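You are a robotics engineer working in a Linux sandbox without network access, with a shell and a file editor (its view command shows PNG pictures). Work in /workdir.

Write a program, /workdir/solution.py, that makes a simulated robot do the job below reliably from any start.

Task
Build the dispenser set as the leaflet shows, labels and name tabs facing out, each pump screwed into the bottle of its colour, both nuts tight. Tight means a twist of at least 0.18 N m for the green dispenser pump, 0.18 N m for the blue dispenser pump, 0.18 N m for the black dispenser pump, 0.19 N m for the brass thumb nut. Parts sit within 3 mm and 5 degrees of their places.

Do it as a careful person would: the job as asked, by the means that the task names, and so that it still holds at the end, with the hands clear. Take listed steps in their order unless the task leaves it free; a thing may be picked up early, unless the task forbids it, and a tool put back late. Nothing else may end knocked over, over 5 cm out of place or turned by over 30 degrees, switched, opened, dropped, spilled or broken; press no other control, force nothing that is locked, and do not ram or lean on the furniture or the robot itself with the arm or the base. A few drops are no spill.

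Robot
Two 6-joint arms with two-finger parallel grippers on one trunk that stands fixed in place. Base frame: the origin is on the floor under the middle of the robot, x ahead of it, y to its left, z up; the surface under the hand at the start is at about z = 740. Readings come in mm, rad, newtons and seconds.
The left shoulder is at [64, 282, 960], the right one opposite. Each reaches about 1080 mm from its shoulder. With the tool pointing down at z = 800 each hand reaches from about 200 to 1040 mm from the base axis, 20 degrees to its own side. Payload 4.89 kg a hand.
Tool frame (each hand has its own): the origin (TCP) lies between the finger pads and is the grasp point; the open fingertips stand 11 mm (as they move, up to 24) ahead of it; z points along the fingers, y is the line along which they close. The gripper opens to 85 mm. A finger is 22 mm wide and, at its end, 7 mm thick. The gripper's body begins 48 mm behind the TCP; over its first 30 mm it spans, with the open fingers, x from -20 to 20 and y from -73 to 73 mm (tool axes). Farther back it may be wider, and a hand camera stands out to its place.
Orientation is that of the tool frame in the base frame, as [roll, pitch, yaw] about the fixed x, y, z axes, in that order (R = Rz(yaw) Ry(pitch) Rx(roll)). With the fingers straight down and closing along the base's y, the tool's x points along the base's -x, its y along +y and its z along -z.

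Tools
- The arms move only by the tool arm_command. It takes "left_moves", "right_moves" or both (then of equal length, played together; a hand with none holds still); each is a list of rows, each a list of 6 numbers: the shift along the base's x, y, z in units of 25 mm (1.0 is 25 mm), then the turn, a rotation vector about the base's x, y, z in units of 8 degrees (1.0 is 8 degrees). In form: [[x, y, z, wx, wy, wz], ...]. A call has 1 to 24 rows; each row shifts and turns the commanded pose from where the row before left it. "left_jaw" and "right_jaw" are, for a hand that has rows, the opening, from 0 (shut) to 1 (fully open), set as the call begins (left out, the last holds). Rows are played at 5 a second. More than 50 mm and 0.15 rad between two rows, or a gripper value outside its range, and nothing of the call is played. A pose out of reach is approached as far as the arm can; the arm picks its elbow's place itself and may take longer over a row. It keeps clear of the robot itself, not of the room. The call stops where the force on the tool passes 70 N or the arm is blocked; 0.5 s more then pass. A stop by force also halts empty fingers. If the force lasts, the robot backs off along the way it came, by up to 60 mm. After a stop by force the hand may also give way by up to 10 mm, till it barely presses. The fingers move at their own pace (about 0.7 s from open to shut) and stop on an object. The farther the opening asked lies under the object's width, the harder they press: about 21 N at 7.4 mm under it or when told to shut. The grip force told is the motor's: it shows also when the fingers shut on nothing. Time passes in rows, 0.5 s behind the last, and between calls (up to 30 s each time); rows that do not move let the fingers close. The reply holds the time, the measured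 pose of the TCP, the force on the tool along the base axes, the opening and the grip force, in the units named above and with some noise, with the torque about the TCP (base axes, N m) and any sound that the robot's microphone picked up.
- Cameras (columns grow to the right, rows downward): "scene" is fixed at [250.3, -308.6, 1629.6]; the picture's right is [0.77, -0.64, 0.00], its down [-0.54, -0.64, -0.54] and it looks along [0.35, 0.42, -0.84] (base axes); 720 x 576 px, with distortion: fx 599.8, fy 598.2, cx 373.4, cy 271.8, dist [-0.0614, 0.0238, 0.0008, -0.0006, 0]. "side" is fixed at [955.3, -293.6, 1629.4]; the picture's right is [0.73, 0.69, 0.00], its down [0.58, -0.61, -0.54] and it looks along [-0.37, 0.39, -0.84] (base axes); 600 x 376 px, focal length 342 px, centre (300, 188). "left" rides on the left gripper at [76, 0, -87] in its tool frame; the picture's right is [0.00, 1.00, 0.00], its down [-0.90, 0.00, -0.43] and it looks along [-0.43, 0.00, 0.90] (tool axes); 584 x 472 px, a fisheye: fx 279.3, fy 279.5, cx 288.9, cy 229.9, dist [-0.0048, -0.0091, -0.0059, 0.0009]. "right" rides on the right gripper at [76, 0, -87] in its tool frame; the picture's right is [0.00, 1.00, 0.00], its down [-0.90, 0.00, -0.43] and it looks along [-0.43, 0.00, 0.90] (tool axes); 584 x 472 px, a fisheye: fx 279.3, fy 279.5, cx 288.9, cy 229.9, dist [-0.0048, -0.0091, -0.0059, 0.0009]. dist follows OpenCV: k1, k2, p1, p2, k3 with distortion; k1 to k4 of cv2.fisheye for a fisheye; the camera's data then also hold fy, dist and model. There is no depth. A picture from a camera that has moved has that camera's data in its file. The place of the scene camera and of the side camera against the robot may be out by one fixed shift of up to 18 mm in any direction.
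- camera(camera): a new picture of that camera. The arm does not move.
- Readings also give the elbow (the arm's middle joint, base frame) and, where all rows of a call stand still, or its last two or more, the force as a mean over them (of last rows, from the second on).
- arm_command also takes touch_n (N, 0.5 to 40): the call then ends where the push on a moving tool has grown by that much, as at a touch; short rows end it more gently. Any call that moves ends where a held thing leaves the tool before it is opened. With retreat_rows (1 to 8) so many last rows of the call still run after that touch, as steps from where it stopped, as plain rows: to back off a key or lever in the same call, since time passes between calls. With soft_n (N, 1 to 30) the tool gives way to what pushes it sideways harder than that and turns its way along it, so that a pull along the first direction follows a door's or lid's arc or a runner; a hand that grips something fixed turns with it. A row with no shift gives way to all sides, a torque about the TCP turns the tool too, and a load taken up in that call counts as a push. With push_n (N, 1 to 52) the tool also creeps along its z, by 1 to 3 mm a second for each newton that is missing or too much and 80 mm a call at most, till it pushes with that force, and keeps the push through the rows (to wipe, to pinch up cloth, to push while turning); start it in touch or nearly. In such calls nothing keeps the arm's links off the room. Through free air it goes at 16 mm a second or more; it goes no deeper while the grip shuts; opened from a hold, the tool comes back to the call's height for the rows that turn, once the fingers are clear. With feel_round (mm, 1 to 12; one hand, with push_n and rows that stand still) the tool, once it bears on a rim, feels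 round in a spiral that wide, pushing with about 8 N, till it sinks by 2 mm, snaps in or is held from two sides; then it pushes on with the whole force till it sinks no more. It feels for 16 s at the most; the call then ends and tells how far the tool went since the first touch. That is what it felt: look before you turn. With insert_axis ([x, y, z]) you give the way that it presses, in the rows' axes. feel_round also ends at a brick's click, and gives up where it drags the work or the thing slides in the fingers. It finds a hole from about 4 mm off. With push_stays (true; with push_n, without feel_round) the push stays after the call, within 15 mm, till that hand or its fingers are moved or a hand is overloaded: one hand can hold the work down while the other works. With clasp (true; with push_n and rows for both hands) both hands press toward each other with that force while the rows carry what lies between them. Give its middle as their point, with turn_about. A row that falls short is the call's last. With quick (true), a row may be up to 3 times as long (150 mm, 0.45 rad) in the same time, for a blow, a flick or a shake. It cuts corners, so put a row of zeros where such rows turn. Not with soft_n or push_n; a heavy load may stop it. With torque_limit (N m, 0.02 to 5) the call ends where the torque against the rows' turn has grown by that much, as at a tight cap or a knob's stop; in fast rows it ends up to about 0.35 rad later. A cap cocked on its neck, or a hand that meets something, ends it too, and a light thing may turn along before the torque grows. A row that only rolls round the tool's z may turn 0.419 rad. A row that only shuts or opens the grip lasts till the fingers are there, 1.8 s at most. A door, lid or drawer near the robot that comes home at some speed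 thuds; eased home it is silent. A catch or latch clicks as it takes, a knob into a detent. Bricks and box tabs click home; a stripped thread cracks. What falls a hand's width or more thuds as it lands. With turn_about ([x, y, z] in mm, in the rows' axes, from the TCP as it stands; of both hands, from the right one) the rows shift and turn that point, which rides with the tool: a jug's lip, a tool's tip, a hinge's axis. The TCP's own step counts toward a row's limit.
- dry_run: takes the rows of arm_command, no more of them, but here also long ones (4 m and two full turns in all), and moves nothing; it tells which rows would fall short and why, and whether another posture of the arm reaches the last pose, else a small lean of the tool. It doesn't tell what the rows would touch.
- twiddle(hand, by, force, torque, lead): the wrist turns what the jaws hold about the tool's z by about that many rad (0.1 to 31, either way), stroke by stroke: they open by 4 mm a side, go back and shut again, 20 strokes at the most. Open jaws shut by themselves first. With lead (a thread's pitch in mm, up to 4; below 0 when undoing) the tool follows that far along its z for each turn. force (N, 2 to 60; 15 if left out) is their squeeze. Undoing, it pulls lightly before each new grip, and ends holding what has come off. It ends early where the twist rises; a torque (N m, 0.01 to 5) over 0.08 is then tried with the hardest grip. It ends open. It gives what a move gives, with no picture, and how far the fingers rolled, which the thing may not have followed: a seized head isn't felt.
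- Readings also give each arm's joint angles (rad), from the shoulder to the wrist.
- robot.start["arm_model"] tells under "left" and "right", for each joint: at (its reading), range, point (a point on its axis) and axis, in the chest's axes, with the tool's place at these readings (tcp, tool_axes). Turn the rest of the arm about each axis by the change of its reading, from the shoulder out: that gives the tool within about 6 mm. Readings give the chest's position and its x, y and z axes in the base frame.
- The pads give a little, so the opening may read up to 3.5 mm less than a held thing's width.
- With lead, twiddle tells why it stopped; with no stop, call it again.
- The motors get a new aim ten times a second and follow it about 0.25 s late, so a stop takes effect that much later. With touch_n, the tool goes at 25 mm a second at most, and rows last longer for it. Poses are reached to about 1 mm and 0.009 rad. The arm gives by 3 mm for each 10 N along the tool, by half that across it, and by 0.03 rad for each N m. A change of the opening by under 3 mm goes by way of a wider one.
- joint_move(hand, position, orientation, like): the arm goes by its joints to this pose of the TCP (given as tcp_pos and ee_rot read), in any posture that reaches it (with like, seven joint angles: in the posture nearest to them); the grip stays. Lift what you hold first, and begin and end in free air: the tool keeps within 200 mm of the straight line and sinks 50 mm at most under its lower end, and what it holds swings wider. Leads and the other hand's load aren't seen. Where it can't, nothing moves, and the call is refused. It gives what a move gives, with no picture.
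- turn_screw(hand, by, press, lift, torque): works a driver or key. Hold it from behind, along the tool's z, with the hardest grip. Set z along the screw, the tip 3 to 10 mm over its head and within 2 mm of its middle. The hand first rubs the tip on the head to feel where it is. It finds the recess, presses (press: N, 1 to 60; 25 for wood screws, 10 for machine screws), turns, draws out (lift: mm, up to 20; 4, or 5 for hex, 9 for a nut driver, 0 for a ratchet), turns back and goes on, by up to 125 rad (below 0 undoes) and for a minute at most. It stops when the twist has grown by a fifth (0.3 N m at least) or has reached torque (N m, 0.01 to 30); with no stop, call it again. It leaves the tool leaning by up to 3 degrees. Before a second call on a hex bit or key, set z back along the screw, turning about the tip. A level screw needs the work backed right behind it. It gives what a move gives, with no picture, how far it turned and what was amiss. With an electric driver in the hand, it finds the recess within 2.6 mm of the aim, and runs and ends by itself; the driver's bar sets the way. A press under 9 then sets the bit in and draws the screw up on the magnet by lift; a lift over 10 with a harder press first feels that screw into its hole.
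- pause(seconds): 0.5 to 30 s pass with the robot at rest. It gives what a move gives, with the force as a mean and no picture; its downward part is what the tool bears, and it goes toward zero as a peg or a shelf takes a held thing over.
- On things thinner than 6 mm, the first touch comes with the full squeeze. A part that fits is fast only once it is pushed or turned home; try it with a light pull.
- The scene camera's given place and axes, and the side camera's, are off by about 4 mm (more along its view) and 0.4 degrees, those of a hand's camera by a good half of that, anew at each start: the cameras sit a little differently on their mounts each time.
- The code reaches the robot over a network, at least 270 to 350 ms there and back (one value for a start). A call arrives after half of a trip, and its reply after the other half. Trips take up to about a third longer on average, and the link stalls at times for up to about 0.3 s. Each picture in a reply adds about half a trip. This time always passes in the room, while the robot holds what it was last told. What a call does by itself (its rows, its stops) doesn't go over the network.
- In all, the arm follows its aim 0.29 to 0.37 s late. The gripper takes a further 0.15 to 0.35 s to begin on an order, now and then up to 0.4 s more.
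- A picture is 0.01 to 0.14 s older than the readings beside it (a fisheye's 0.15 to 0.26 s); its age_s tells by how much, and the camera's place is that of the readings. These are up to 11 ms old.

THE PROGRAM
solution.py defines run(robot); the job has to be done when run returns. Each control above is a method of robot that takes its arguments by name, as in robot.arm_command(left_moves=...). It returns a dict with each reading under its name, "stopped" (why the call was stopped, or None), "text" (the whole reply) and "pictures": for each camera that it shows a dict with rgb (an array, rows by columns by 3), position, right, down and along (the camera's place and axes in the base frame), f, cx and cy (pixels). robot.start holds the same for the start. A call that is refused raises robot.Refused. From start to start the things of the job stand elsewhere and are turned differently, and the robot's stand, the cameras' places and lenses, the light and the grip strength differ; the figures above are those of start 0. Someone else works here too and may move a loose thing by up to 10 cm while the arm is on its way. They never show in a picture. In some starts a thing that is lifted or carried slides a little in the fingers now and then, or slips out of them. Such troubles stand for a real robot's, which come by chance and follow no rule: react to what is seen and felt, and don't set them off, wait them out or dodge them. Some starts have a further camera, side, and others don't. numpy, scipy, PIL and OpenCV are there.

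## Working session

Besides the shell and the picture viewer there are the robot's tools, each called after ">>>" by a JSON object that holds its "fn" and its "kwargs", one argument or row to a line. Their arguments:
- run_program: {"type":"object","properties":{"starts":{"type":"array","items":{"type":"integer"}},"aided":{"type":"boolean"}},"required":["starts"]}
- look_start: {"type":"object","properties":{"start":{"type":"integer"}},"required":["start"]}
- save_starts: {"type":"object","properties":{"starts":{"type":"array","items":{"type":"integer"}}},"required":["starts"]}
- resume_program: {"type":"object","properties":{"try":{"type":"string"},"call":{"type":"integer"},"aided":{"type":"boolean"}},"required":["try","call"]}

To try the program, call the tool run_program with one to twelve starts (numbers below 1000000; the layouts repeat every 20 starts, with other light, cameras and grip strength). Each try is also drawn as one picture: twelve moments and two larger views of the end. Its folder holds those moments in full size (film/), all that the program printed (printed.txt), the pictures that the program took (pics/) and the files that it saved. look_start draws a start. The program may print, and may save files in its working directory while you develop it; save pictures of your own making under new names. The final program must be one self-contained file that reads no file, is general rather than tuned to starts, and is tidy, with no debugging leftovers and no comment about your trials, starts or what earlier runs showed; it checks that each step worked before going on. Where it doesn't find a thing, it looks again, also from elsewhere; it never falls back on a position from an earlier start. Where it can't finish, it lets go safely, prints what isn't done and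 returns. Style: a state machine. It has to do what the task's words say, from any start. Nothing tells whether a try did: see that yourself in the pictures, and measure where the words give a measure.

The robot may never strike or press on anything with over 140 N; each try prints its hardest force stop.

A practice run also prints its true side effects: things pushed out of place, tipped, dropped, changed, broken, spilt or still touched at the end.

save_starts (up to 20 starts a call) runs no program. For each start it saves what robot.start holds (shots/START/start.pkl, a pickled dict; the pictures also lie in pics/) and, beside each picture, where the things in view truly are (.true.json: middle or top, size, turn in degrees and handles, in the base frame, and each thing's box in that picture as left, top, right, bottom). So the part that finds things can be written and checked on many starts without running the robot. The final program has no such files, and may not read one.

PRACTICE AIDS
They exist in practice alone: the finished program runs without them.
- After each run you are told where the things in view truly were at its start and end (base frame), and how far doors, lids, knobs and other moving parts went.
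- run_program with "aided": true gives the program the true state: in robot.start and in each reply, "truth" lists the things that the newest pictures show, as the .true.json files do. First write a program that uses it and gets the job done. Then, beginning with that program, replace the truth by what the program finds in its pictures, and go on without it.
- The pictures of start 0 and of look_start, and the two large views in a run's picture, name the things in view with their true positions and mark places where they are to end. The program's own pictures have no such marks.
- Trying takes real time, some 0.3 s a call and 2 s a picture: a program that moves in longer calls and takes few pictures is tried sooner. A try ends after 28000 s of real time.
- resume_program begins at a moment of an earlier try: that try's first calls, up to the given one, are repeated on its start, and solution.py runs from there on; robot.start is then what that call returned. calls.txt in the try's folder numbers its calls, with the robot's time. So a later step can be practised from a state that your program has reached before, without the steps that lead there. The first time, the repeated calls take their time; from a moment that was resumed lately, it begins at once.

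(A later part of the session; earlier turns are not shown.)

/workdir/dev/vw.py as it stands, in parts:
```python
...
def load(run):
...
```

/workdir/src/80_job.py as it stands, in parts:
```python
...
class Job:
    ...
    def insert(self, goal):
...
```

```bash
cd /workdir && cat src/60_bench.py src/80_job.py
```

```text
# --------------------------------------------------------------------------
# The bench: what stands where, and how a hand gets past it
# --------------------------------------------------------------------------

Transfer = namedtuple("Transfer", "arm grasp target")

LETTING_GO = 6

FIXTURES = (Solid(2000, 2000, (-100, 0)),
            Solid((300, 500), 2000, 2000),
            Solid((-92, 32), 146, (0, BASE_TOP)),
            Solid(6, 6, (0, 114), 6, level(0, POST_Y, 0)), Solid(3, 3, (0, 130), 3, level(0, POST_Y, 0)),
            Solid(6, 6, (0, 114), 6, level(0, -POST_Y, 0)), Solid(3, 3, (0, 130), 3, level(0, -POST_Y, 0)),
            Solid((-4, 150), 230, (0, 320), 0, Pose([70, 0, 0], turn(30 * Y))))


class Bench:
    def __init__(self, base, arms):
        self.base, self.arms = base, arms
        self.table = base.p[2]
        self.parts = leaflet_parts(base)
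        self.fixtures = [solid.moved(base) for solid in FIXTURES]

    def solids(self, without=None):
        """All that is known to be in the way, but for one part."""
        solids = list(self.fixtures)
        for part in self.parts:
            if part.stored_at:
                solids += [solid.moved(part.stored_at) for solid in part.stand]
            if part.pose and part is not without:
                solids += [solid.moved(part.pose) for solid in part.solids]
        return solids

    def room(self, arm, tool, hand, solids, enough=30.0):
        """How far an arm, with these balls for its hand, keeps off the solids and the other arm."""
        other = self.arms[arm is self.arms[0]]
        limbs = arm.limbs(tool)
        points = tool.at(hand[:, :3])
        span = length(hand[:, :3]).max() + enough
        gaps = [enough]
        for solid in solids:
            if solid.distance(tool.p) < span:
                gaps.append((solid.distance(points) - hand[:, 3]).min())
            gaps.append((solid.distance(limbs[8:, :3]) - limbs[8:, 3]).min())
        own = np.vstack([limbs, balls(points[::10], 15)])
        foreign = np.vstack([other.limbs(other.parking), balls([other.parking.at(-80 * Z)], 125)])
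        gaps.append((length(own[:, None, :3] - foreign[:, :3]) - own[:, 3:] - foreign[:, 3]).min())
        return min(gaps)

    def can_descend(self, arm, tool, opening, rise, solids):
        """Whether the hand can come straight down to a pose from that far above it."""
        poses = [tool.shifted(z * Z) for z in np.linspace(0, rise, int(rise / 15) + 2)]
        return (arm.reaches(poses[0]) and arm.reaches(poses[-1])
                and all(self.room(arm, pose, hand_balls(opening), solids, 1.0) >= 0 for pose in poses))

    def route(self, arm, target, hand, solids, lowest=0.0):
        """Poses to move through: up, across at the least height that is clear, and down."""
        start = arm.aim
        first = max(start.p[2], target.p[2], self.table + lowest)
        for wanted in (14.0, 7.0, 2.0):
            for height in np.arange(first, max(first, self.table + 340) + 1, 20):
                up, over = start.at_height(height), target.at_height(height)
                for back in (0, 70):
                    track = [up, up.shifted(-back * X), over.shifted(-back * X), over] if back else [up, over]
                    poses = (pose for a, b in zip(track, track[1:]) for pose in arm.line(a, b, 75))
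                    if all(arm.reaches(pose) and self.room(arm, pose, hand, solids, wanted) >= min(
                            wanted, 0.3 * length(pose.p - up.p), 0.3 * length(pose.p - over.p)) for pose in poses):
                        return track + [target]
        raise Setback(f"the {arm.side} hand has no clear way")

    def transfer(self, part, pose, targets, entry):
        """The easiest way to take a part from a pose to one of the targets, or None."""
        solids = self.solids(without=part)
        with_part = solids + [solid.moved(pose) for solid in part.solids]
        choices = []
        for arm, grasp in itertools.product(self.arms, part.grasps):
            source = pose @ grasp.pose
            if source.R[2, 2] > -0.45 or not arm.reaches(source):
                continue
            first = arm.posture(source)
            for target in targets:
                tool = target @ grasp.pose
                second = arm.posture(tool)
                strain = max(60 - min(first.spare, second.spare), 0)
                cost = grasp.cost + 0.2 * strain + 0.02 * abs(first.roll - second.roll) + 0.01 * abs(second.roll)
                if tool.R[2, 2] < -0.45:
                    choices.append((cost, Transfer(arm, grasp, target)))
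        takes = {}
        for _, (arm, grasp, target) in sorted(choices, key=lambda choice: choice[0]):
            if (arm, grasp) not in takes:
                takes[arm, grasp] = self.can_descend(arm, pose @ grasp.pose, grasp.opening, 125, with_part)
            if takes[arm, grasp] and self.can_descend(arm, target.shifted(2.5 * Z) @ grasp.pose, grasp.width + LETTING_GO,
                                                      entry + 12, solids):
                return Transfer(arm, grasp, target)
        return None

    def delivery(self, part, pose):
        """The way to take a part from a pose straight to its goal, or None."""
        return self.transfer(part, pose, [part.goal.turned(yaw * Z) for yaw in part.yaws], part.entry)

    def free_spots(self, part, near):
        """Poses in which a part could stand on the table with room around it, the nearest first."""
        solids = self.solids(without=part)[1:]
        for point in disc(np.r_[near[:2], self.table], 500, 25):
            x, y, _ = self.base.inv().at(point)
            if -270 < x < 20 and abs(y) < 340:
                for yaw in (-90, -135, -45, 180, 0, 135, 45, 90):
                    spot = level(*point, yaw)
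                    points = spot.at(part.balls[::3, :3])
                    if all(solid.distance(points).min() > 22 for solid in solids):
                        yield spot

    def detour(self, part):
        """The way to take a part to a spot from which it can be delivered, or None."""
        for spot in itertools.islice(self.free_spots(part, self.base.at([-200, 0, 0])), 80):
            transfer = self.transfer(part, part.pose, [spot], 20)
            if transfer and self.delivery(part, spot):
                return transfer
        return None


# --------------------------------------------------------------------------
# The job, as a state machine
# --------------------------------------------------------------------------

TIGHT_NM = 0.28
BOTTLE_PLAY = 26.0
OVER_ALL_PARTS = 195.0
MOST_SETBACKS = 6


class State(enum.Enum):
    SURVEY = enum.auto()
    CHOOSE = enum.auto()
    FIND = enum.auto()
    PICK = enum.auto()
    SET_DOWN = enum.auto()
    PUT_IN = enum.auto()
    CHECK = enum.auto()
    SCREW = enum.auto()
    STRAIGHTEN = enum.auto()
    REVIEW = enum.auto()
    RECOVER = enum.auto()
    END = enum.auto()


class Job:
    def __init__(self, robot):
        self.robot = robot
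        self.arms = (Arm(robot, "left"), Arm(robot, "right"))
        self.bench = None
        self.part = None
        self.transfer = None
        self.hold = None

    def run(self):
        state = State.SURVEY
        while state is not State.END:
            try:
                state = self.step(state)
            except (Setback, self.robot.Refused) as trouble:
                print(f"{state.name}: {trouble}")
                state = State.RECOVER
        self.finish()

    def step(self, state):
        return getattr(self, state.name.lower())()

    # ---- moving and looking ----

    def use(self, arm):
        """One arm works at a time, while the other waits out of the way."""
        if arm is not self.arm:
            self.travel(self.arm.parking)
            self.arm = arm

    def travel(self, target, opening=None, lowest=0.0):
        arm, load = self.arm, self.part if self.hold else None
        hand = hand_balls(round(arm.opening))
        if opening is not None:
            hand = np.vstack([hand, hand_balls(opening)])
        if load:
            hand = np.vstack([hand, balls(self.hold.at(load.balls[:, :3]), 0)])
        route = self.bench.route(arm, target, hand, self.bench.solids(without=load), lowest)
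        arm.move(*route, speed=150 if load else 220, opening=opening)

    def look_at(self, target, ways):
        """A view of a point in the first of the ways (distance, bearing, slant) that an arm manages."""
        solids = self.bench.solids()
        for way in ways:
            tool = viewpoint(target, *way)
            for arm in sorted(self.arms, key=lambda arm: arm is not self.arm):
                if arm.reaches(tool.shifted(20 * Z)) and self.bench.room(arm, tool, hand_balls(85), solids) > 8:
                    self.use(arm)
                    self.travel(tool, FULL_OPENING)
                    return arm.look()
        return None

    def let_go(self):
        arm, part = self.arm, self.part
        part.pose, self.hold = arm.pose @ self.hold, None
        arm.grip(arm.opening + LETTING_GO)
        self.rise()

    def rise(self):
        """Lift the open hand clear of the part."""
        tips = self.arm.aim.at(fingertip(0) * Z)[2]
        self.arm.move(self.arm.aim.shifted(max(self.part.top(self.part.pose) + 22 - tips, 10) * Z), speed=80)

    def over(self, tool):
        """The pose above a grasp from which the part is looked at."""
        return tool.shifted((self.part.top(self.part.pose) + 22 - tool.at(fingertip(0) * Z)[2]) * Z)

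    # ---- the states ----

    def survey(self):
        base = self.find_base()
        self.bench = Bench(base, self.arms)
        self.arms[1].move(self.arms[1].parking)
        base_views, views = [], []
        for arm in self.arms:
            self.use(arm)
            for target, *way in SURVEY_LOOKS[arm.side]:
                self.travel(base @ viewpoint(np.array(target, float), *way), FULL_OPENING, OVER_ALL_PARTS)
                views.append(arm.look())
            for x, y, z, yaw, lean in BASE_LOOKS:
                self.travel(base @ Pose([x, y * arm.outward, z], pointing_down(yaw * arm.outward, lean)), 0)
                base_views.append(arm.look())
            arm.move(arm.aim.at_height(base.p[2] + OVER_ALL_PARTS))
        fit = Fit(base_edges(5), base, base_views + views, [10, 10, 10, 0, 0, 5], (8, 6, 4, 3, 2, 2),
                  [arm.mount for arm in self.arms])
        self.bench = Bench(fit.pose, self.arms)
        self.take_stock(views + base_views)
        return State.CHOOSE

    def find_base(self):
        views = [arm.look() for arm in self.arms]
        (_, guess), = search(base_edges(16), level(700, 0, 740), views, 220, 6, (-8, -4, 0, 4, 8))
        return Fit(base_edges(8), guess, views, [10, 10, 0, 0, 0, 5]).pose

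    def choose(self):
        waiting = [part for part in self.bench.parts if not part.finished]
        if not waiting:
            return State.REVIEW
        self.part = waiting[0]
        return State.CHECK if self.part.seated else State.PICK if self.part.pose else State.FIND

    def pick(self):
        part, bench = self.part, self.bench
        for _ in range(4):
            self.transfer = bench.delivery(part, part.pose) or bench.detour(part)
            if not self.transfer:
                raise Setback(f"no hand can take the {part.name}")
            arm, grasp, target = self.transfer
            self.use(arm)
            over = self.over(part.pose @ grasp.pose)
            self.travel(over, grasp.opening, OVER_ALL_PARTS if length((over.p - arm.aim.p)[:2]) > 60 else 0)
            expected, part.pose = part.pose, self.close_look()
            if not part.pose:
                return State.FIND
            change = expected.step_to(part.pose)
            if length(change[:3]) < 5 and length(change[3:]) < 10:
                break
        else:
            raise Setback(f"the {part.name} does not keep still")
        tool = part.pose @ grasp.pose
        arm.move(tool.at_height(over.p[2] - 12), speed=60)
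        arm.feel(tool.p - arm.aim.p, 5, speed=25)
        if arm.pose.p[2] > tool.p[2] + 2.5:
            raise Setback(f"the fingers met something over the {part.name}")
        arm.settle(tool, within=0.7)
        if not -3.6 < arm.grip(0) - grasp.width < 2 or arm.opening < 1:
            raise Setback(f"the fingers did not close on the {part.name}")
        self.hold = grasp.pose.inv().shifted(arm.pose.step_to(tool)[:3] * [1, 0, 1])
        self.note_hold(arm.look())
        arm.move(arm.aim.shifted(part.draw * Z), speed=60)
        return State.PUT_IN if length(target.p - part.goal.p) < 1 else State.SET_DOWN

    def set_down(self):
        arm, spot = self.arm, self.transfer.target
        self.travel(spot.shifted(20 * Z) @ self.hold.inv())
        arm.feel(-30 * Z, 4, speed=25)
        self.let_go()
        self.part.pose = spot
        return State.CHOOSE

    def put_in(self):
        part, arm, goal = self.part, self.arm, self.transfer.target
        self.travel(goal.shifted((part.entry + 5) * Z) @ self.hold.inv())
        self.check_hold(arm.look())
        self.insert(goal)
        self.let_go()
        part.seated = True
        return State.CHECK

    def insert(self, goal):
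        part, arm = self.part, self.arm
        seat = goal @ self.hold.inv()
        arm.move(seat.shifted(part.entry * Z), speed=40)
        if part.entry > 60:
            arm.feel((22 - part.entry) * Z, 3, speed=25)
        arm.settle(seat.at_height(arm.aim.p[2]), self.hold.at(part.guides))
        for attempt in range(3):
            arm.feel((seat.p[2] - 3 - arm.aim.p[2]) * Z, 7)
            if arm.pose.p[2] - seat.p[2] < part.sunk:
                return
            arm.play([arm.aim] * 3, push_n=8, feel_round=3, insert_axis=[0, 0, -1])
            if arm.pose.p[2] - seat.p[2] < part.sunk:
                return
        raise Setback(f"the {part.name} does not go in")

    def screw(self):
        part = self.part
        grasp = part.turning
        self.use(max(self.arms, key=lambda arm: min(arm.posture(part.pose @ grasp.pose).spare, 50) + (arm is self.arm)))
        arm = self.arm
        axis = level(*part.goal.p[:2], part.pose.p[2], part.pose.yaw)
        self.travel(self.over(self.wound_back(axis)), grasp.opening)
        slack = arm.torque()
        while part.turned < part.thread + 500:
            tool = self.wound_back(axis)
            arm.twist(arm.posture(arm.aim).roll - arm.posture(tool).roll)
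            if arm.aim.p[2] > tool.p[2] + 3:
                if arm.feel(tool.p - arm.aim.p, 4, speed=25):
                    raise Setback(f"the fingers met something over the {part.name}")
                arm.settle(tool, within=0.6)
            else:
                arm.play([arm.aim.at_height(tool.p[2])])
            if not -3.6 < arm.grip(grasp.width - 9) - grasp.width < 2:
                raise Setback(f"the fingers did not close on the {part.name}")
            first = arm.posture(arm.pose).roll
            tight = self.stroke(slack)
            angle = first - arm.posture(arm.pose).roll
            part.turned += angle
            axis = axis.turned(-angle * Z).at_height(max(axis.p[2] - part.pitch * angle / 360, part.goal.p[2]))
            if tight and isinstance(part, Pump):
                arm.twist(-BOTTLE_PLAY, step=5, rest=2)
                axis = axis.turned(BOTTLE_PLAY * Z)
            part.pose = axis
            arm.grip(grasp.opening)
            if tight or isinstance(part, Pump):
                self.rise()
            if tight:
                part.tight = True
                return State.CHECK
        raise Setback(f"the {part.name} does not get tight")

    def wound_back(self, pose):
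        """The grasp on a threaded part that leaves the wrist the most room to turn it clockwise."""
        part, arm = self.part, self.arm
        tools = [pose.turned(yaw * Z) @ part.turning.pose for yaw in part.turning_yaws]
        limit = ROLL_LIMIT - (2 if part.turned < part.thread - 60 else BOTTLE_PLAY + 5)
        return max((tool for tool in tools if arm.posture(tool).roll < limit), key=lambda tool: arm.posture(tool).roll)

    def stroke(self, slack):
        """Turn the held part as far as the wrist goes, slowly near its seat. Tells whether it got tight."""
        part, arm = self.part, self.arm

        def left():
            return arm.posture(arm.aim).roll + ROLL_LIMIT

        if part.turned == 0:
            arm.play([arm.aim.shifted(-1.2 * Z)])
        end = arm.posture(arm.aim).roll - (part.thread - 70 - part.turned)
        while left() > 4:
            free = min(arm.posture(arm.aim).roll - end, left())
            if free > 5:
                arm.twist(free, pitch=part.pitch, rest=2, torque_limit=0.15)
            else:
                arm.twist(min(left(), 60), step=3, pitch=part.pitch, rest=2, torque_limit=0.1)
            if arm.reply["stopped"] and left() > 7:
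                arm.twist(4, step=2.1, rest=2)
            if arm.reading("ft_torque")[2] - slack > 0.1:
                break
        while left() > 3:
            arm.twist(2.5, rest=2)
            if arm.reading("ft_torque")[2] - slack > TIGHT_NM - 0.03 and arm.torque() - slack > TIGHT_NM:
                return True
        return False

    def review(self):
        return State.END

    def finish(self):
        self.travel(self.arm.parking)


SURVEY_LOOKS = {"left": (((-90, 300, 70), 300, 0, 42), ((-250, 240, 70), 300, -135, 40),
                         ((-190, 290, 70), 300, 75, 42), ((-10, 310, 70), 300, 85, 42)),
                "right": (((-80, -370, 0), 340, 20, 15), ((-210, -260, 0), 330, 0, 15), ((-190, 0, 0), 310, 0, 15),
                          ((-60, -280, 60), 280, -70, 25))}
BASE_LOOKS = ((-30, 60, 230, 35, 10), (-30, 0, 170, 0, 25), (-45, 0, 80, 75, 0), (-45, 0, 80, 0, 0), (-45, 0, 80, -75, 0))


def run(robot):
    Job(robot).run()
```

```bash
cd /workdir && cat dev/core.py dev/aid.py dev/ed.py dev/vw.py dev/lg dev/plan20.py solution.py
```

```text
import glob,pickle,sys,time
for _f in sorted(glob.glob('/workdir/src/*.py')): exec(compile(open(_f).read(),_f,'exec'))
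from vw import load,mont
np.set_printoptions(precision=2,suppress=True,linewidth=160)
def toolof(r,h): return Pose(r[h+'_tcp_pos'],Rotation.from_euler('xyz',r[h+'_ee_rot']).as_matrix())
def mkview(P,M): 
    h=P['cam']; v=View(P,M[h],toolof(P['read'],h),P['read'][h+'_width']); v.P=P; return v
def disp(v): return np.clip(v.rgb*190,0,255).astype(np.uint8)
def draw(v,items=(),fits=(),box=None,s=2):
    im=disp(v); im[v.clear==0]=im[v.clear==0]//2+np.array([40,0,40],np.uint8)
    x0,y0=0,0
    if box is not None:
        c=v.project(np.array(box[0],float)); w=box[1]; x0,y0=int(c[0]-w),int(c[1]-w)
        im=cv2.warpAffine(im,np.float32([[1,0,-x0],[0,1,-y0]]),(2*w,2*w))
    im=cv2.resize(im,None,fx=s,fy=s,interpolation=cv2.INTER_CUBIC)
    def pt(p,c):
        for u in p: cv2.circle(im,tuple(int(round(a)) for a in (u-[x0,y0]+.5)*s-.5),1 if s>1 else 0,c,-1)
    for e,pose in items:
        pt(v.project(pose.at(e.point[e.showing(pose.inv().at(v.pose.p))])),(255,0,0))
    for f in fits:
        for m in f.matches:
            if m.view is v: pt(m.target,(0,255,255))
    return im
def plane(v,o,a,b,w,h,res,oo=(0,0),sg=(1,1),step=10,gain=1):
    from cam import grid
    i,j=np.meshgrid((np.arange(int(w/res))*res-w/2),(np.arange(int(h/res))*res-h/2))
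    P=np.array(o,float)+i[...,None]*np.array(a,float)+j[...,None]*np.array(b,float)
    return grid(sample(disp(v),v.project(P),cv2.INTER_CUBIC),w,h,res,step,gain,oo,sg)
from core import *
from rec import Rec
import traceback
NM={'body wash bottle':'green bottle','conditioner bottle':'blue bottle','lotion bottle':'black bottle'}
def myname(n): return NM.get(n,n.replace('dispenser ',''))
def tpose(t):
    z=t['foot_top_z'][0]+(108 if 'pump' in t['name'] else 0); return level(t['centre'][0],t['centre'][1],z,t['yaw'])
class Aided(Job):
    SCREW=False
    def __init__(s,robot):
        robot.start.setdefault('arm_model',pickle.load(open('/workdir/shots/6/start.pkl','rb'))['arm_model'])
        super().__init__(Rec(robot)); s.t0=time.time()
    def truths(s,part,ts=None):
        return [t for t in (ts or s.robot.now) if myname(t['name'])==part.name or ('nut' in t['name'] and 'nut' in part.name)]
    def tell(s,w=''):
        if s.part:
            for t in s.truths(s.part): s.robot.note('TRUTH',w,t['name'],t['centre'],t.get('yaw'),t.get('tilt'),t.get('foot_top_z'))
    def step(s,state):
        s.robot.tag=f"{state.name} {s.part.name if s.part else ''}"; s.robot.note('STATE',s.robot.tag,s.robot.last['time_s'],round(time.time()-s.t0)); s.tell()
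        s.dump(state)
        try: return super().step(state)
        except Setback as e: s.robot.note('SETBACK',e); raise
    def dump(s,state):
        import io
        class P(pickle.Pickler):
            def persistent_id(_,o):
                if o is s.robot: return 'robot'
                if isinstance(o,View): return 'none'
                if isinstance(o,dict) and 'time_s' in o: return 'reply'
        b=io.BytesIO(); P(b).dump((state,vars(s)))
        with open('states.pkl','ab') as f: pickle.dump((s.robot.n,b.getvalue()),f)
    def resume(s,run,n):
        import io
        with open(glob.glob(f'/workdir/runs/{run}*/states.pkl')[0],'rb') as f:
            while f.peek(1):
                k,b=pickle.load(f)
                if k==n: break
        assert k==n
        class U(pickle.Unpickler):
            def persistent_load(_,k): return {'robot':s.robot,'none':None,'reply':s.robot.start}[k]
        state,v=U(io.BytesIO(b)).load(); vars(s).update(v); s.t0=time.time(); s.robot.n=n
        s.survey=lambda: state
        d=s.dump; s.dump=lambda st: None
        def first(): del s.survey,s.dump; return state
        s.survey=first
    def take_stock(s,views):
        T={}
        for P in s.robot.shots:
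            for t in P['truth']: T[t['name'],tuple(np.round(np.array(t['centre'])/3)) if 'nut' in t['name'] else 0]=t
        T=list(T.values()); nuts=sorted((t for t in T if 'nut' in t['name']),key=lambda t:np.hypot(t['centre'][0]-60,t['centre'][1]-420))
        s.robot.note('BASE',s.bench.base,[a.mount.error for a in s.arms]); pickle.dump(dict(base=(s.bench.base.p,s.bench.base.R),left=s.arms[0].mount.error,right=s.arms[1].mount.error),open('cal.pkl','wb'))
        for p in s.bench.parts:
            t=(nuts[0] if 'left' in p.name else nuts[-1]) if isinstance(p,Nut) else s.truths(p,T)[0]
            p.pose=p.stored_at=tpose(t)
    def pick(s):
        p=s.part
        if isinstance(p,Bottle):
            s.robot.tag='round '+p.name
            for b in (-90,0,90): s.look_at(p.pose.at([0,0,75]),[(d,b*k,sl) for k in (1,.7,.4) for d,sl in((200,40),(240,35))]); s.tell('round')
            t=s.cur(p.pose.p)
            if t and length(tpose(t).p-p.pose.p)>5: s.robot.note('MOVED early',p.name,p.pose,tpose(t)); p.pose=tpose(t)
            for q in s.bench.parts[:3]:
                for t in s.truths(q):
                    if q.pose and not q.seated and length(tpose(t).p-q.pose.p)>5: s.robot.note('MOVED other',q.name,q.pose,tpose(t)); q.pose=tpose(t)
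        return super().pick()
    def cur(s,near):
        ts=[t for t in s.truths(s.part) if not(isinstance(s.part,Nut) and not s.part.seated and not s.hold and t['centre'][2]>850)]
        return min(ts,key=lambda t:length(np.array(t['centre'])-near)) if ts else None
    def close_look(s):
        s.robot.tag='over '+s.part.name; s.arm.look(); t=s.cur(s.part.pose.p)
        if t and length(tpose(t).p-s.part.pose.p)>5: s.robot.note('MOVED',s.part.name,s.part.pose,tpose(t))
        s.robot.tag='held '+s.part.name
        return t and tpose(t)
    def note_hold(s,v): s.tell('held'); s.robot.note('EXPECT',s.arm.pose@s.hold)
    def check_hold(s,v):
        e=s.arm.pose@s.hold; t=s.cur(e.p); s.tell('hover'); s.robot.note('EXPECT',e)
        if t and not isinstance(s.part,Trough) and (t['tilt']>2 or length(tpose(t).p-e.p)>2.2): s.robot.note('SLID',s.part.name,e,tpose(t),t['tilt'])
        if abs(s.arm.opening-s.transfer.grasp.width)>2.5: raise Setback('lost')
    def find(s):
        s.robot.tag='find '+s.part.name; c=s.arm.aim.p*[1,1,0]+[0,0,760]
        for b in (0,70,-70): s.look_at(c,[(d,b,25) for d in (200,260,330)])
        t=s.cur(c); s.tell('find')
        if t and t['tilt']<3 and s.part.setbacks<2: s.part.pose=tpose(t); return State.PICK
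        if t:
            for b in (0,100,-100): s.look_at(np.array(t['centre']),[(d,b,25) for d in (180,260,330)])
        s.part.finished=True; s.part.pose=None; s.robot.note('SKIP',s.part.name); return State.CHOOSE
    def check(s):
        p=s.part; s.arm.look(); s.tell('check')
        if isinstance(p,Bottle) or (isinstance(p,Pump) and p.tight):
            s.robot.tag='front '+p.name; s.look_at(p.goal.at_height(800).at([0,-19,0]),[(190,0,60),(220,0,55),(260,0,50)])
            for t in s.robot.now:
                if 'bottle' in t['name']: s.robot.note('TRUTH',t['name'],t['centre'],t['yaw'])
        if p.pitch and not p.tight and s.SCREW:
            p.pose=p.pose.at_height(p.goal.p[2]+p.pitch*p.thread/360); return State.SCREW
        p.finished=True; return State.CHOOSE
    def recover(s):
        s.part.setbacks+=1; s.arm.look(); s.tell('recover')
        if s.part.setbacks>4: return State.END
        s.hold=None; s.arm.grip(min(max(s.arm.opening+8,30),85)); s.arm.move(s.arm.aim.shifted(50*Z)); s.part.pose=None; return State.FIND
    def review(s):
        for y,b in ((80,-20),(0,0),(-80,20)): s.look_at(s.bench.base.at([-30,y,70]),[(240,b,50),(280,b,45)])
        return State.END
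import glob
def F(n): return glob.glob(f'/workdir/src/{n}*')[0] if isinstance(n,int) else '/workdir/'+n
def sub(n,a,b):
    f=F(n); s=open(f).read(); assert a in s,(f,a); open(f,'w').write(s.replace(a,b))
def between(n,a,b,new):
    f=F(n); s=open(f).read(); i=s.index(a); j=s.index(b,i+1) if b else len(s); open(f,'w').write(s[:i]+new+s[j:])
import pickle,cv2,numpy as np,sys
import glob,os
class Lazy(dict):
    def __missing__(s,k):
        if k=='rgb': return cv2.imread(s['file'])[...,::-1]
        raise KeyError(k)
def load(run):
    d=(glob.glob(f'/workdir/runs/{run}') or glob.glob(f'/workdir/runs/{run}*'))[0]
    if os.path.exists(d+'/shots.pkl'): return pickle.load(open(d+'/shots.pkl','rb'))
    S=[]
    with open(d+'/meta.pkl','rb') as f:
        while f.peek(1): S.append(Lazy(pickle.load(f)))
    fs=sorted(glob.glob(d+'/pics/*.png'),key=lambda x:int(os.path.basename(x).split('_')[0]))[-len(S):]
    for P,f in zip(S,fs): P['file']=f
    return S
def mont(ims,cols=3,out='/workdir/v/a.png',labels=None,scale=1):
    ims=[cv2.resize(np.ascontiguousarray(i[...,::-1]) if i.ndim==3 else cv2.cvtColor(i,cv2.COLOR_GRAY2BGR),None,fx=scale,fy=scale,interpolation=cv2.INTER_CUBIC if scale>=1 else cv2.INTER_AREA) for i in ims]
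    H=max(i.shape[0] for i in ims); W=max(i.shape[1] for i in ims)
    rows=(len(ims)+cols-1)//cols
    M=np.zeros((rows*H,min(cols,len(ims))*W,3),np.uint8)
    for k,i in enumerate(ims):
        cv2.putText(i,str(labels[k] if labels else k),(4,16),0,.55,(0,255,255),1)
        M[k//cols*H:k//cols*H+i.shape[0],k%cols*W:k%cols*W+i.shape[1]]=i
    cv2.imwrite(out,M)
if __name__=='__main__':
    S=load(sys.argv[1]); idx=[int(x) for x in sys.argv[2].split(',')]
    mont([S[i]['rgb'] for i in idx],int(sys.argv[3]) if len(sys.argv)>3 else 3,labels=[f"{i} {S[i].get('tag','')}" for i in idx],out='/workdir/v/'+(sys.argv[4] if len(sys.argv)>4 else 'a')+'.png')
#!/bin/bash
d=/workdir/runs/$1_start$2; [ -d $d ] || d=$(ls -d /workdir/runs/$1* | head -1)
cat $d/log.txt | grep -v "pump head" | sed -E "s/the force on the tool changed by.*//; s/  */ /g; s/stopped in row ([0-9]+) \([a-z ]*\):/STOP\1/; s/dispenser //; s/ None$//; s/'//g; s/, /,/g; s/\.0([],])/\1/g; s/\[-?[23]\.[0-9]*,-?0[.0-9]*,/[/; s/(left|right)_jaw/jaw/; s/; the commanded.*//; s/push_n: [0-9]*,feel_round: [0-9.]*,insert_axis: .0,0,-1./FEEL/; s/the (left|right) tool went since the first touch/went/"
from t10 import *
NM={'body wash bottle':'green bottle','conditioner bottle':'blue bottle','lotion bottle':'black bottle'}
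def myname(n): return NM.get(n,n.replace('dispenser ',''))
def tpose(t):
    z=t['foot_top_z'][0]+(108 if 'pump' in t['name'] else 0); return level(t['centre'][0],t['centre'][1],z,t['yaw'])
if __name__=='__main__':
  for s in (range(20) if len(sys.argv)<2 else map(int,sys.argv[1:])):
    st=pickle.load(open(f'shots/{s}/start.pkl','rb'))
    class R: start=st
    A=[Arm(R,h) for h in('left','right')]
    for a,sg in zip(A,(1,-1)): a.aim=Pose([380,600*sg,1080],pointing_down())
    B=Bench(level(*BS[s],740),A); T=truth(s); nuts=[t for t in T if 'nut' in t['name']]; nuts.sort(key=lambda t:np.hypot(t['centre'][0]-60,t['centre'][1]-420))
    for p in B.parts:
        t=nuts.pop(0) if isinstance(p,Nut) else [t for t in T if myname(t['name'])==p.name][0]
        p.pose=p.stored_at=tpose(t)
    out=[];t0=time.time()
    for p in B.parts:
        tr=B.transfer(p,p.pose,[p.goal.turned(y*Z) for y in p.yaws],p.entry)
        out.append(p.name.split()[-1][:3]+':'+('----' if not tr else f"{tr.arm.side[0].upper()}{tr.grasp.cost:.0f}"))
        p.pose=p.goal
    print(s,*out,round(time.time()-t0,1))
import sys; sys.path.insert(0,'/workdir/dev')
from aid import *
def run(robot):
    j=Aided(robot); j.SCREW=False
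    try: j.run()
    except Exception: traceback.print_exc(file=sys.stdout)
```

```bash
cd /workdir && cat dev/rec.py dev/t10.py dev/t12.py tt.py; ls runs/011_start104 runs/011_start104/pics | head -30; python3 - <<'E'
import sys; sys.path.insert(0,'dev')
from vw import *
S=load('011_start104')
print([(i,P['tag']) for i,P in enumerate(S)])
print(S[3].keys()); print(S[3]['truth'][:3])
E
```

```text
import pickle,time
class Rec:
    """Development wrapper: logs calls, keeps pictures with readings and truth."""
    def __init__(s,r):
        s.r=r; s.start=r.start; s.Refused=r.Refused; s.last=r.start; s.shots=[]; s.tag=''; s.n=0; s.log=open('log.txt','w'); s.T={}
        s._truth(r.start)
    def _truth(s,o):
        ts=o.get('truth') or []
        for t in ts: s.T[t['name']]=t
        s.now=ts
    def note(s,*a): print(f'#{s.n}',*a,file=s.log,flush=True)
    def __getattr__(s,name):
        def f(**k):
            o=getattr(s.r,name)(**k); s.n+=1; s._truth(o)
            if name=='camera':
                P=dict(o['pictures'][k['camera']]); P.update(cam=k['camera'],tag=s.tag,n=s.n,truth=o.get('truth'),read={a:b for a,b in s.last.items() if a not in('pictures','text','arm_model','truth')})
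                P.pop('rgb'); s.shots.append(P)
                with open('meta.pkl','ab') as fh: pickle.dump(P,fh)
                s.note('  shot',len(s.shots)-1,k['camera'],s.tag)
            elif 'time_s' in o:
                s.last=o
                hs=[h for h in('left','right') if h+'_moves' in k or k.get('hand')==h]
                extra={a:b for a,b in o.items() if not a.startswith(('left','right','chest','stopped')) and a not in('text','time_s','truth','pictures')}
                for h in hs:
                    s.note('  ',name[:3],h[0],len(k.get(h+'_moves',[])),{a:(round(b,2) if isinstance(b,float) else b) for a,b in k.items() if 'moves' not in a} or '',o[h+'_tcp_pos'],o[h+'_ee_rot'],'w',o[h+'_width'],'g',o[h+'_grip_force'],'F',o.get(h+'_mean force',o[h+'_wrist_force']),'T',o[h+'_ft_torque'],(o['stopped'] or '')[:150],extra or '')
                if not hs and extra: s.note('  ',name,extra)
            return o
        return f
    def save(s): pass
from core import *
import os; os.chdir('/workdir'); sys.path.insert(0,'/workdir')
from tt import truth
BS={0:(785,0),2:(785,0),6:(785,0),15:(785,0),1:(685,0),3:(785,100),4:(685,100),18:(685,100),5:(685,50),13:(685,50),7:(785,-100),8:(785,-100),9:(635,50),10:(735,50),11:(635,0),12:(835,-50),14:(635,-100),16:(735,0),17:(785,50),19:(735,-50)}
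if __name__=='__main__':
  for key in ('bottle','nut','black dispenser pump','green name','locking','trough'):
    print(key,' '.join(f"{s}:"+'|'.join(sorted(set(f"{t['centre'][0]-BS[s][0]:.0f},{t['centre'][1]-BS[s][1]:.0f}" for t in truth(s) if key in t['name'] and 'head' not in t['name']))) for s in range(20)))
  print({(t['name'],str(t.get('size'))) for s in range(20) for t in truth(s) if not any(k in t['name'] for k in('bottle','tab','nut'))})
  st=pickle.load(open('shots/6/start.pkl','rb'))
  class R: start=st
  print(np.array(st['arm_model']['left']['point']),np.array(st['arm_model']['left']['axis']))
  A={h:Arm(R,h) for h in('left','right')}
  print(vars(A['left']).keys(),A['left'].wrist_offset,A['right'].wrist_offset,A['left'].wrist_link,A['left'].hand_length,A['left'].full_stretch)
  for P in load('008')[:13]:
    h=P['cam'];r=P['read'];p=toolof(r,h);q=np.array(r[h+'_joint angles'])
    print(h,np.round(A[h].posture(p)[:3]),A[h].posture(p).joints[1].round(),r[h+"_elbow"],np.degrees(q).round(0),round(817.2-np.sqrt(425**2+392.2**2+2*425*392.2*np.cos(q[3]))))
  print({(t['name'],str(t.get('size')),str(t['centre'])) for r in('006','008','009') for P in load(r) for t in P['truth'] if any(k in t['name'] for k in('rack','rest','block','hold','stand','leaf'))})
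from plan20 import *
def setup(s,upto):
    st=pickle.load(open(f'shots/{s}/start.pkl','rb'))
    class R: start=st
    A=[Arm(R,h) for h in('left','right')]
    for a,sg in zip(A,(1,-1)): a.aim=Pose([380,600*sg,1080],pointing_down())
    B=Bench(level(*BS[s],740),A); T=truth(s); nuts=[t for t in T if 'nut' in t['name']]; nuts.sort(key=lambda t:np.hypot(t['centre'][0]-60,t['centre'][1]-420))
    for i,p in enumerate(B.parts):
        t=nuts.pop(0) if isinstance(p,Nut) else [t for t in T if myname(t['name'])==p.name][0]
        p.pose=p.stored_at=tpose(t)
        if i<upto: p.pose=p.goal
    return A,B
def worst(B,tool,op,solids,rise):
    h=hand_balls(op); o=[]
    for z in np.linspace(0,rise,8):
        for s in solids:
            d=s.distance(tool.shifted(z*Z).at(h[:,:3]))-h[:,3]; o.append((round(d.min(),1),round(z),str(h[d.argmin(),:3].round()),str((s.middle-B.base.p).round())))
    return min(o)
if __name__=='__main__':
    A,B=setup(0,5);p=B.parts[5]
    o=sorted(((worst(B,p.pose@g.pose,g.opening,B.solids(),125),round(wrap((p.pose@g.pose).yaw+180)),g.cost) for g in p.grasps),reverse=True)
    for x in o[:5]: print(x)
    A,B=setup(0,9);p=B.parts[9]
    for g in p.grasps: print(worst(B,p.pose@g.pose,g.opening,B.solids(),125),worst(B,p.goal@g.pose,g.width+12,B.solids(p),28))
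import json,glob
def truth(s,root='shots'):
    T={}
    for f in sorted(glob.glob(f'{root}/{s}/pics/000_*.true.json')):
        for t in json.load(open(f))['things']:
            T[(t['name'],tuple(t['centre']))]=t
    return list(T.values())
if __name__=='__main__':
    import collections
    N=collections.defaultdict(list)
    for s in range(20):
        for t in truth(s):
            N[t['name']].append((s,[int(x) for x in t['centre']],t.get('yaw'),t.get('size')))
    for n,l in N.items():
        if 'head' in n: continue
        print(n,set(str(x[3]) for x in l))
        print('   ',' '.join(f"{x[0]}:{x[1][0]},{x[1][1]},{x[1][2]}/{x[2]:.0f}" for x in l))
    print(list(N))
runs/011_start104:
cal.pkl
calls.txt
film
film.png
log.txt
meta.pkl
pics
printed.txt
solution.py
states.pkl

runs/011_start104/pics:
000_left.json
000_left.png
000_right.json
000_right.png
000_scene.json
000_scene.png
000_side.json
000_side.png
002_left.json
002_left.png
004_right.json
004_right.png
009_left.json
009_left.png
013_left.json
013_left.png
018_left.json
[(0, 'SURVEY '), (1, 'SURVEY '), (2, 'SURVEY '), (3, 'SURVEY '), (4, 'SURVEY '), (5, 'SURVEY '), (6, 'SURVEY '), (7, 'SURVEY '), (8, 'SURVEY '), (9, 'SURVEY '), (10, 'SURVEY '), (11, 'SURVEY '), (12, 'SURVEY '), (13, 'SURVEY '), (14, 'SURVEY '), (15, 'SURVEY '), (16, 'SURVEY '), (17, 'SURVEY '), (18, 'SURVEY '), (19, 'SURVEY '), (20, 'round black bottle'), (21, 'round black bottle'), (22, 'round black bottle'), (23, 'over black bottle'), (24, 'held black bottle'), (25, 'PUT_IN black bottle'), (26, 'CHECK black bottle'), (27, 'front black bottle'), (28, 'round blue bottle'), (29, 'round blue bottle'), (30, 'round blue bottle'), (31, 'over blue bottle'), (32, 'held blue bottle'), (33, 'PUT_IN blue bottle'), (34, 'CHECK blue bottle'), (35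, 'front blue bottle'), (36, 'round green bottle'), (37, 'round green bottle'), (38, 'round green bottle'), (39, 'over green bottle'), (40, 'held green bottle'), (41, 'PUT_IN green bottle'), (42, 'CHECK green bottle'), (43, 'front green bottle'), (44, 'over locking bar'), (45, 'held locking bar'), (46, 'PUT_IN locking bar'), (47, 'CHECK locking bar'), (48, 'over left nut'), (49, 'held left nut'), (50, 'PUT_IN left nut'), (51, 'CHECK left nut'), (52, 'over right nut'), (53, 'held right nut'), (54, 'PUT_IN right nut'), (55, 'CHECK right nut'), (56, 'over black pump'), (57, 'held black pump'), (58, 'PUT_IN black pump'), (59, 'CHECK black pump'), (60, 'over blue pump'), (61, 'held blue pump'), (62, 'PUT_IN blue pump'), (63, 'CHECK blue pump'), (64, 'over green pump'), (65, 'held green pump'), (66, 'PUT_IN green pump'), (67, 'CHECK green pump'), (68, 'over drip trough'), (69, 'held drip trough'), (70, 'PUT_IN drip trough'), (71, 'CHECK drip trough'), (72, 'over black name tab'), (73, 'held black name tab'), (74, 'PUT_IN black name tab'), (75, 'CHECK black name tab'), (76, 'over blue name tab'), (77, 'held blue name tab'), (78, 'PUT_IN blue name tab'), (79, 'CHECK blue name tab'), (80, 'over green name tab'), (81, 'held green name tab'), (82, 'PUT_IN green name tab'), (83, 'CHECK green name tab'), (84, 'REVIEW green name tab'), (85, 'REVIEW green name tab'), (86, 'REVIEW green name tab')]
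dict_keys(['position', 'right', 'down', 'along', 'f', 'cx', 'cy', 'fy', 'dist', 'model', 'age_s', 'cam', 'tag', 'n', 'truth', 'read', 'file'])
[{'name': 'body wash bottle', 'centre': [666.0, 340.0, 804.0], 'size': [49.0, 38.0, 128.0], 'yaw': 13.0, 'tilt': 0, 'foot_top_z': [740.0, 868.0]}, {'name': 'green name tab', 'centre': [547.0, 351.0, 759.0], 'size': [54.0, 5.0, 28.0], 'yaw': -76.0, 'tilt': 0, 'foot_top_z': [745.0, 773.0]}, {'name': 'conditioner bottle', 'centre': [753.0, 424.0, 804.0], 'size': [49.0, 38.0, 128.0], 'yaw': -57.0, 'tilt': 0, 'foot_top_z': [740.0, 868.0]}]
```

View /workdir/start0/pics/000_scene.png

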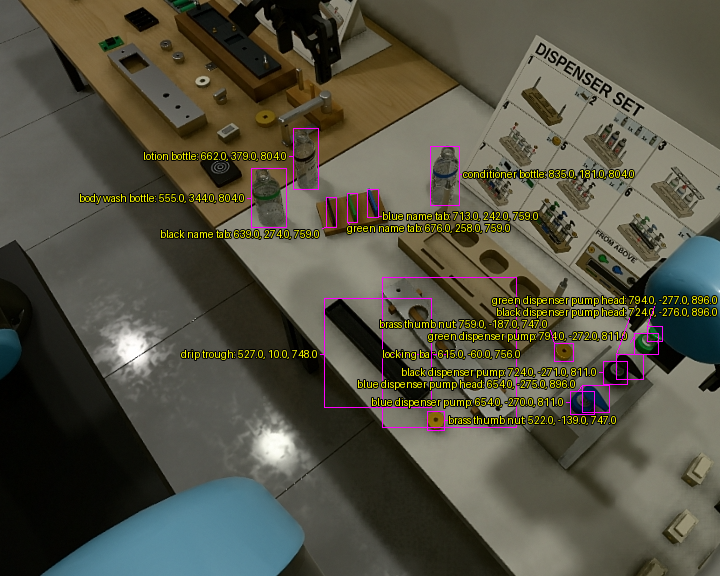

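```bash
cd /workdir && python3 dev/vw.py 011_start104 2,3,4,5,11,12,13,14,6 3
```

```text
(no output)
```

View /workdir/v/a.png

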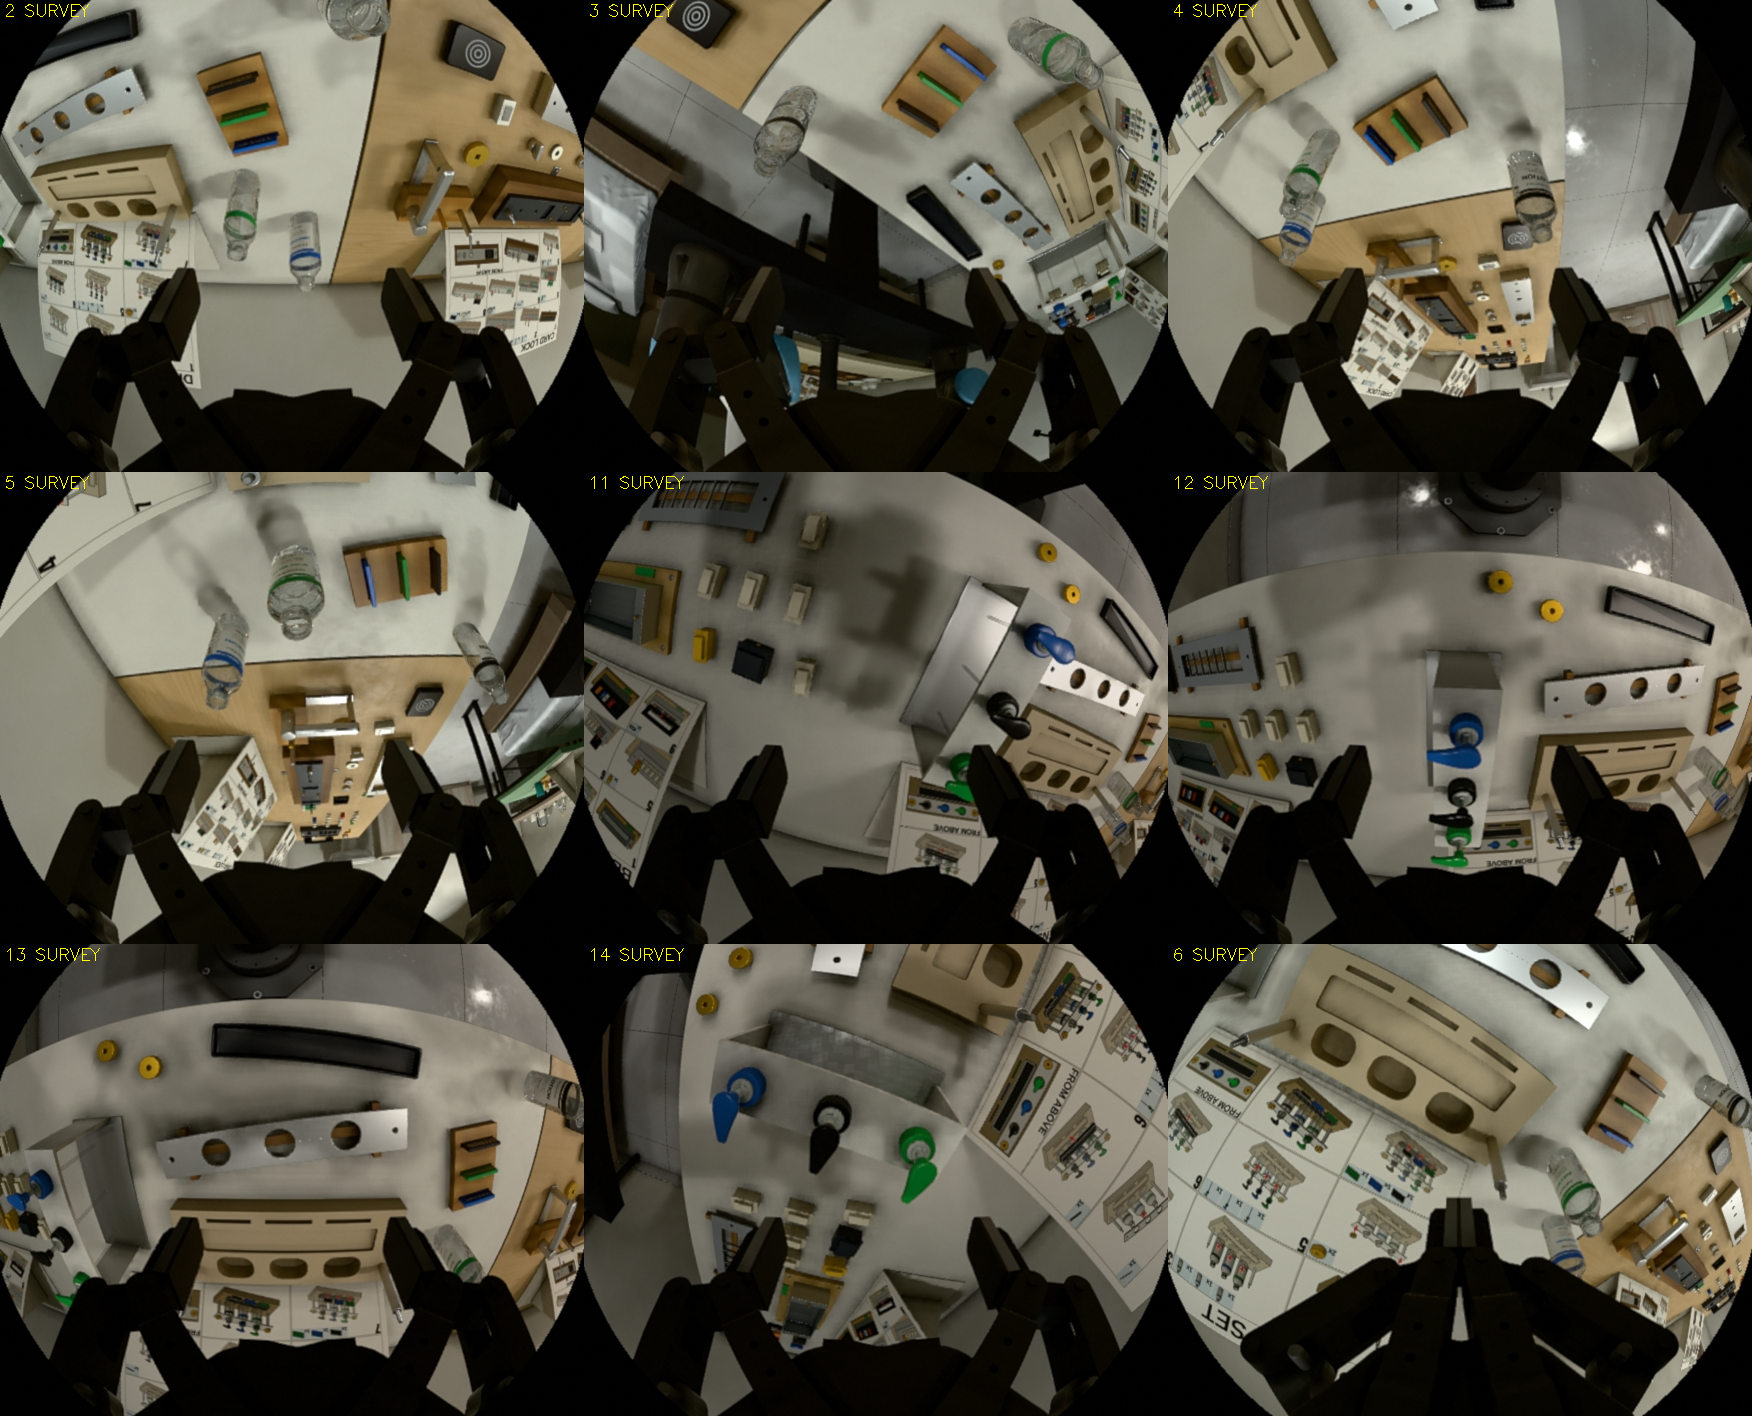

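```bash
cd /workdir && python3 dev/vw.py 011_start104 20,21,22,23,24,25,26,27,43 3 a; python3 dev/vw.py 011_start104 44,45,46,47,48,49,50,51,56,57,58,59 4 b;  python3 dev/vw.py 011_start104 68,69,70,71,72,73,74,75,83,84,85,86 4 c
```

```text
(no output)
```

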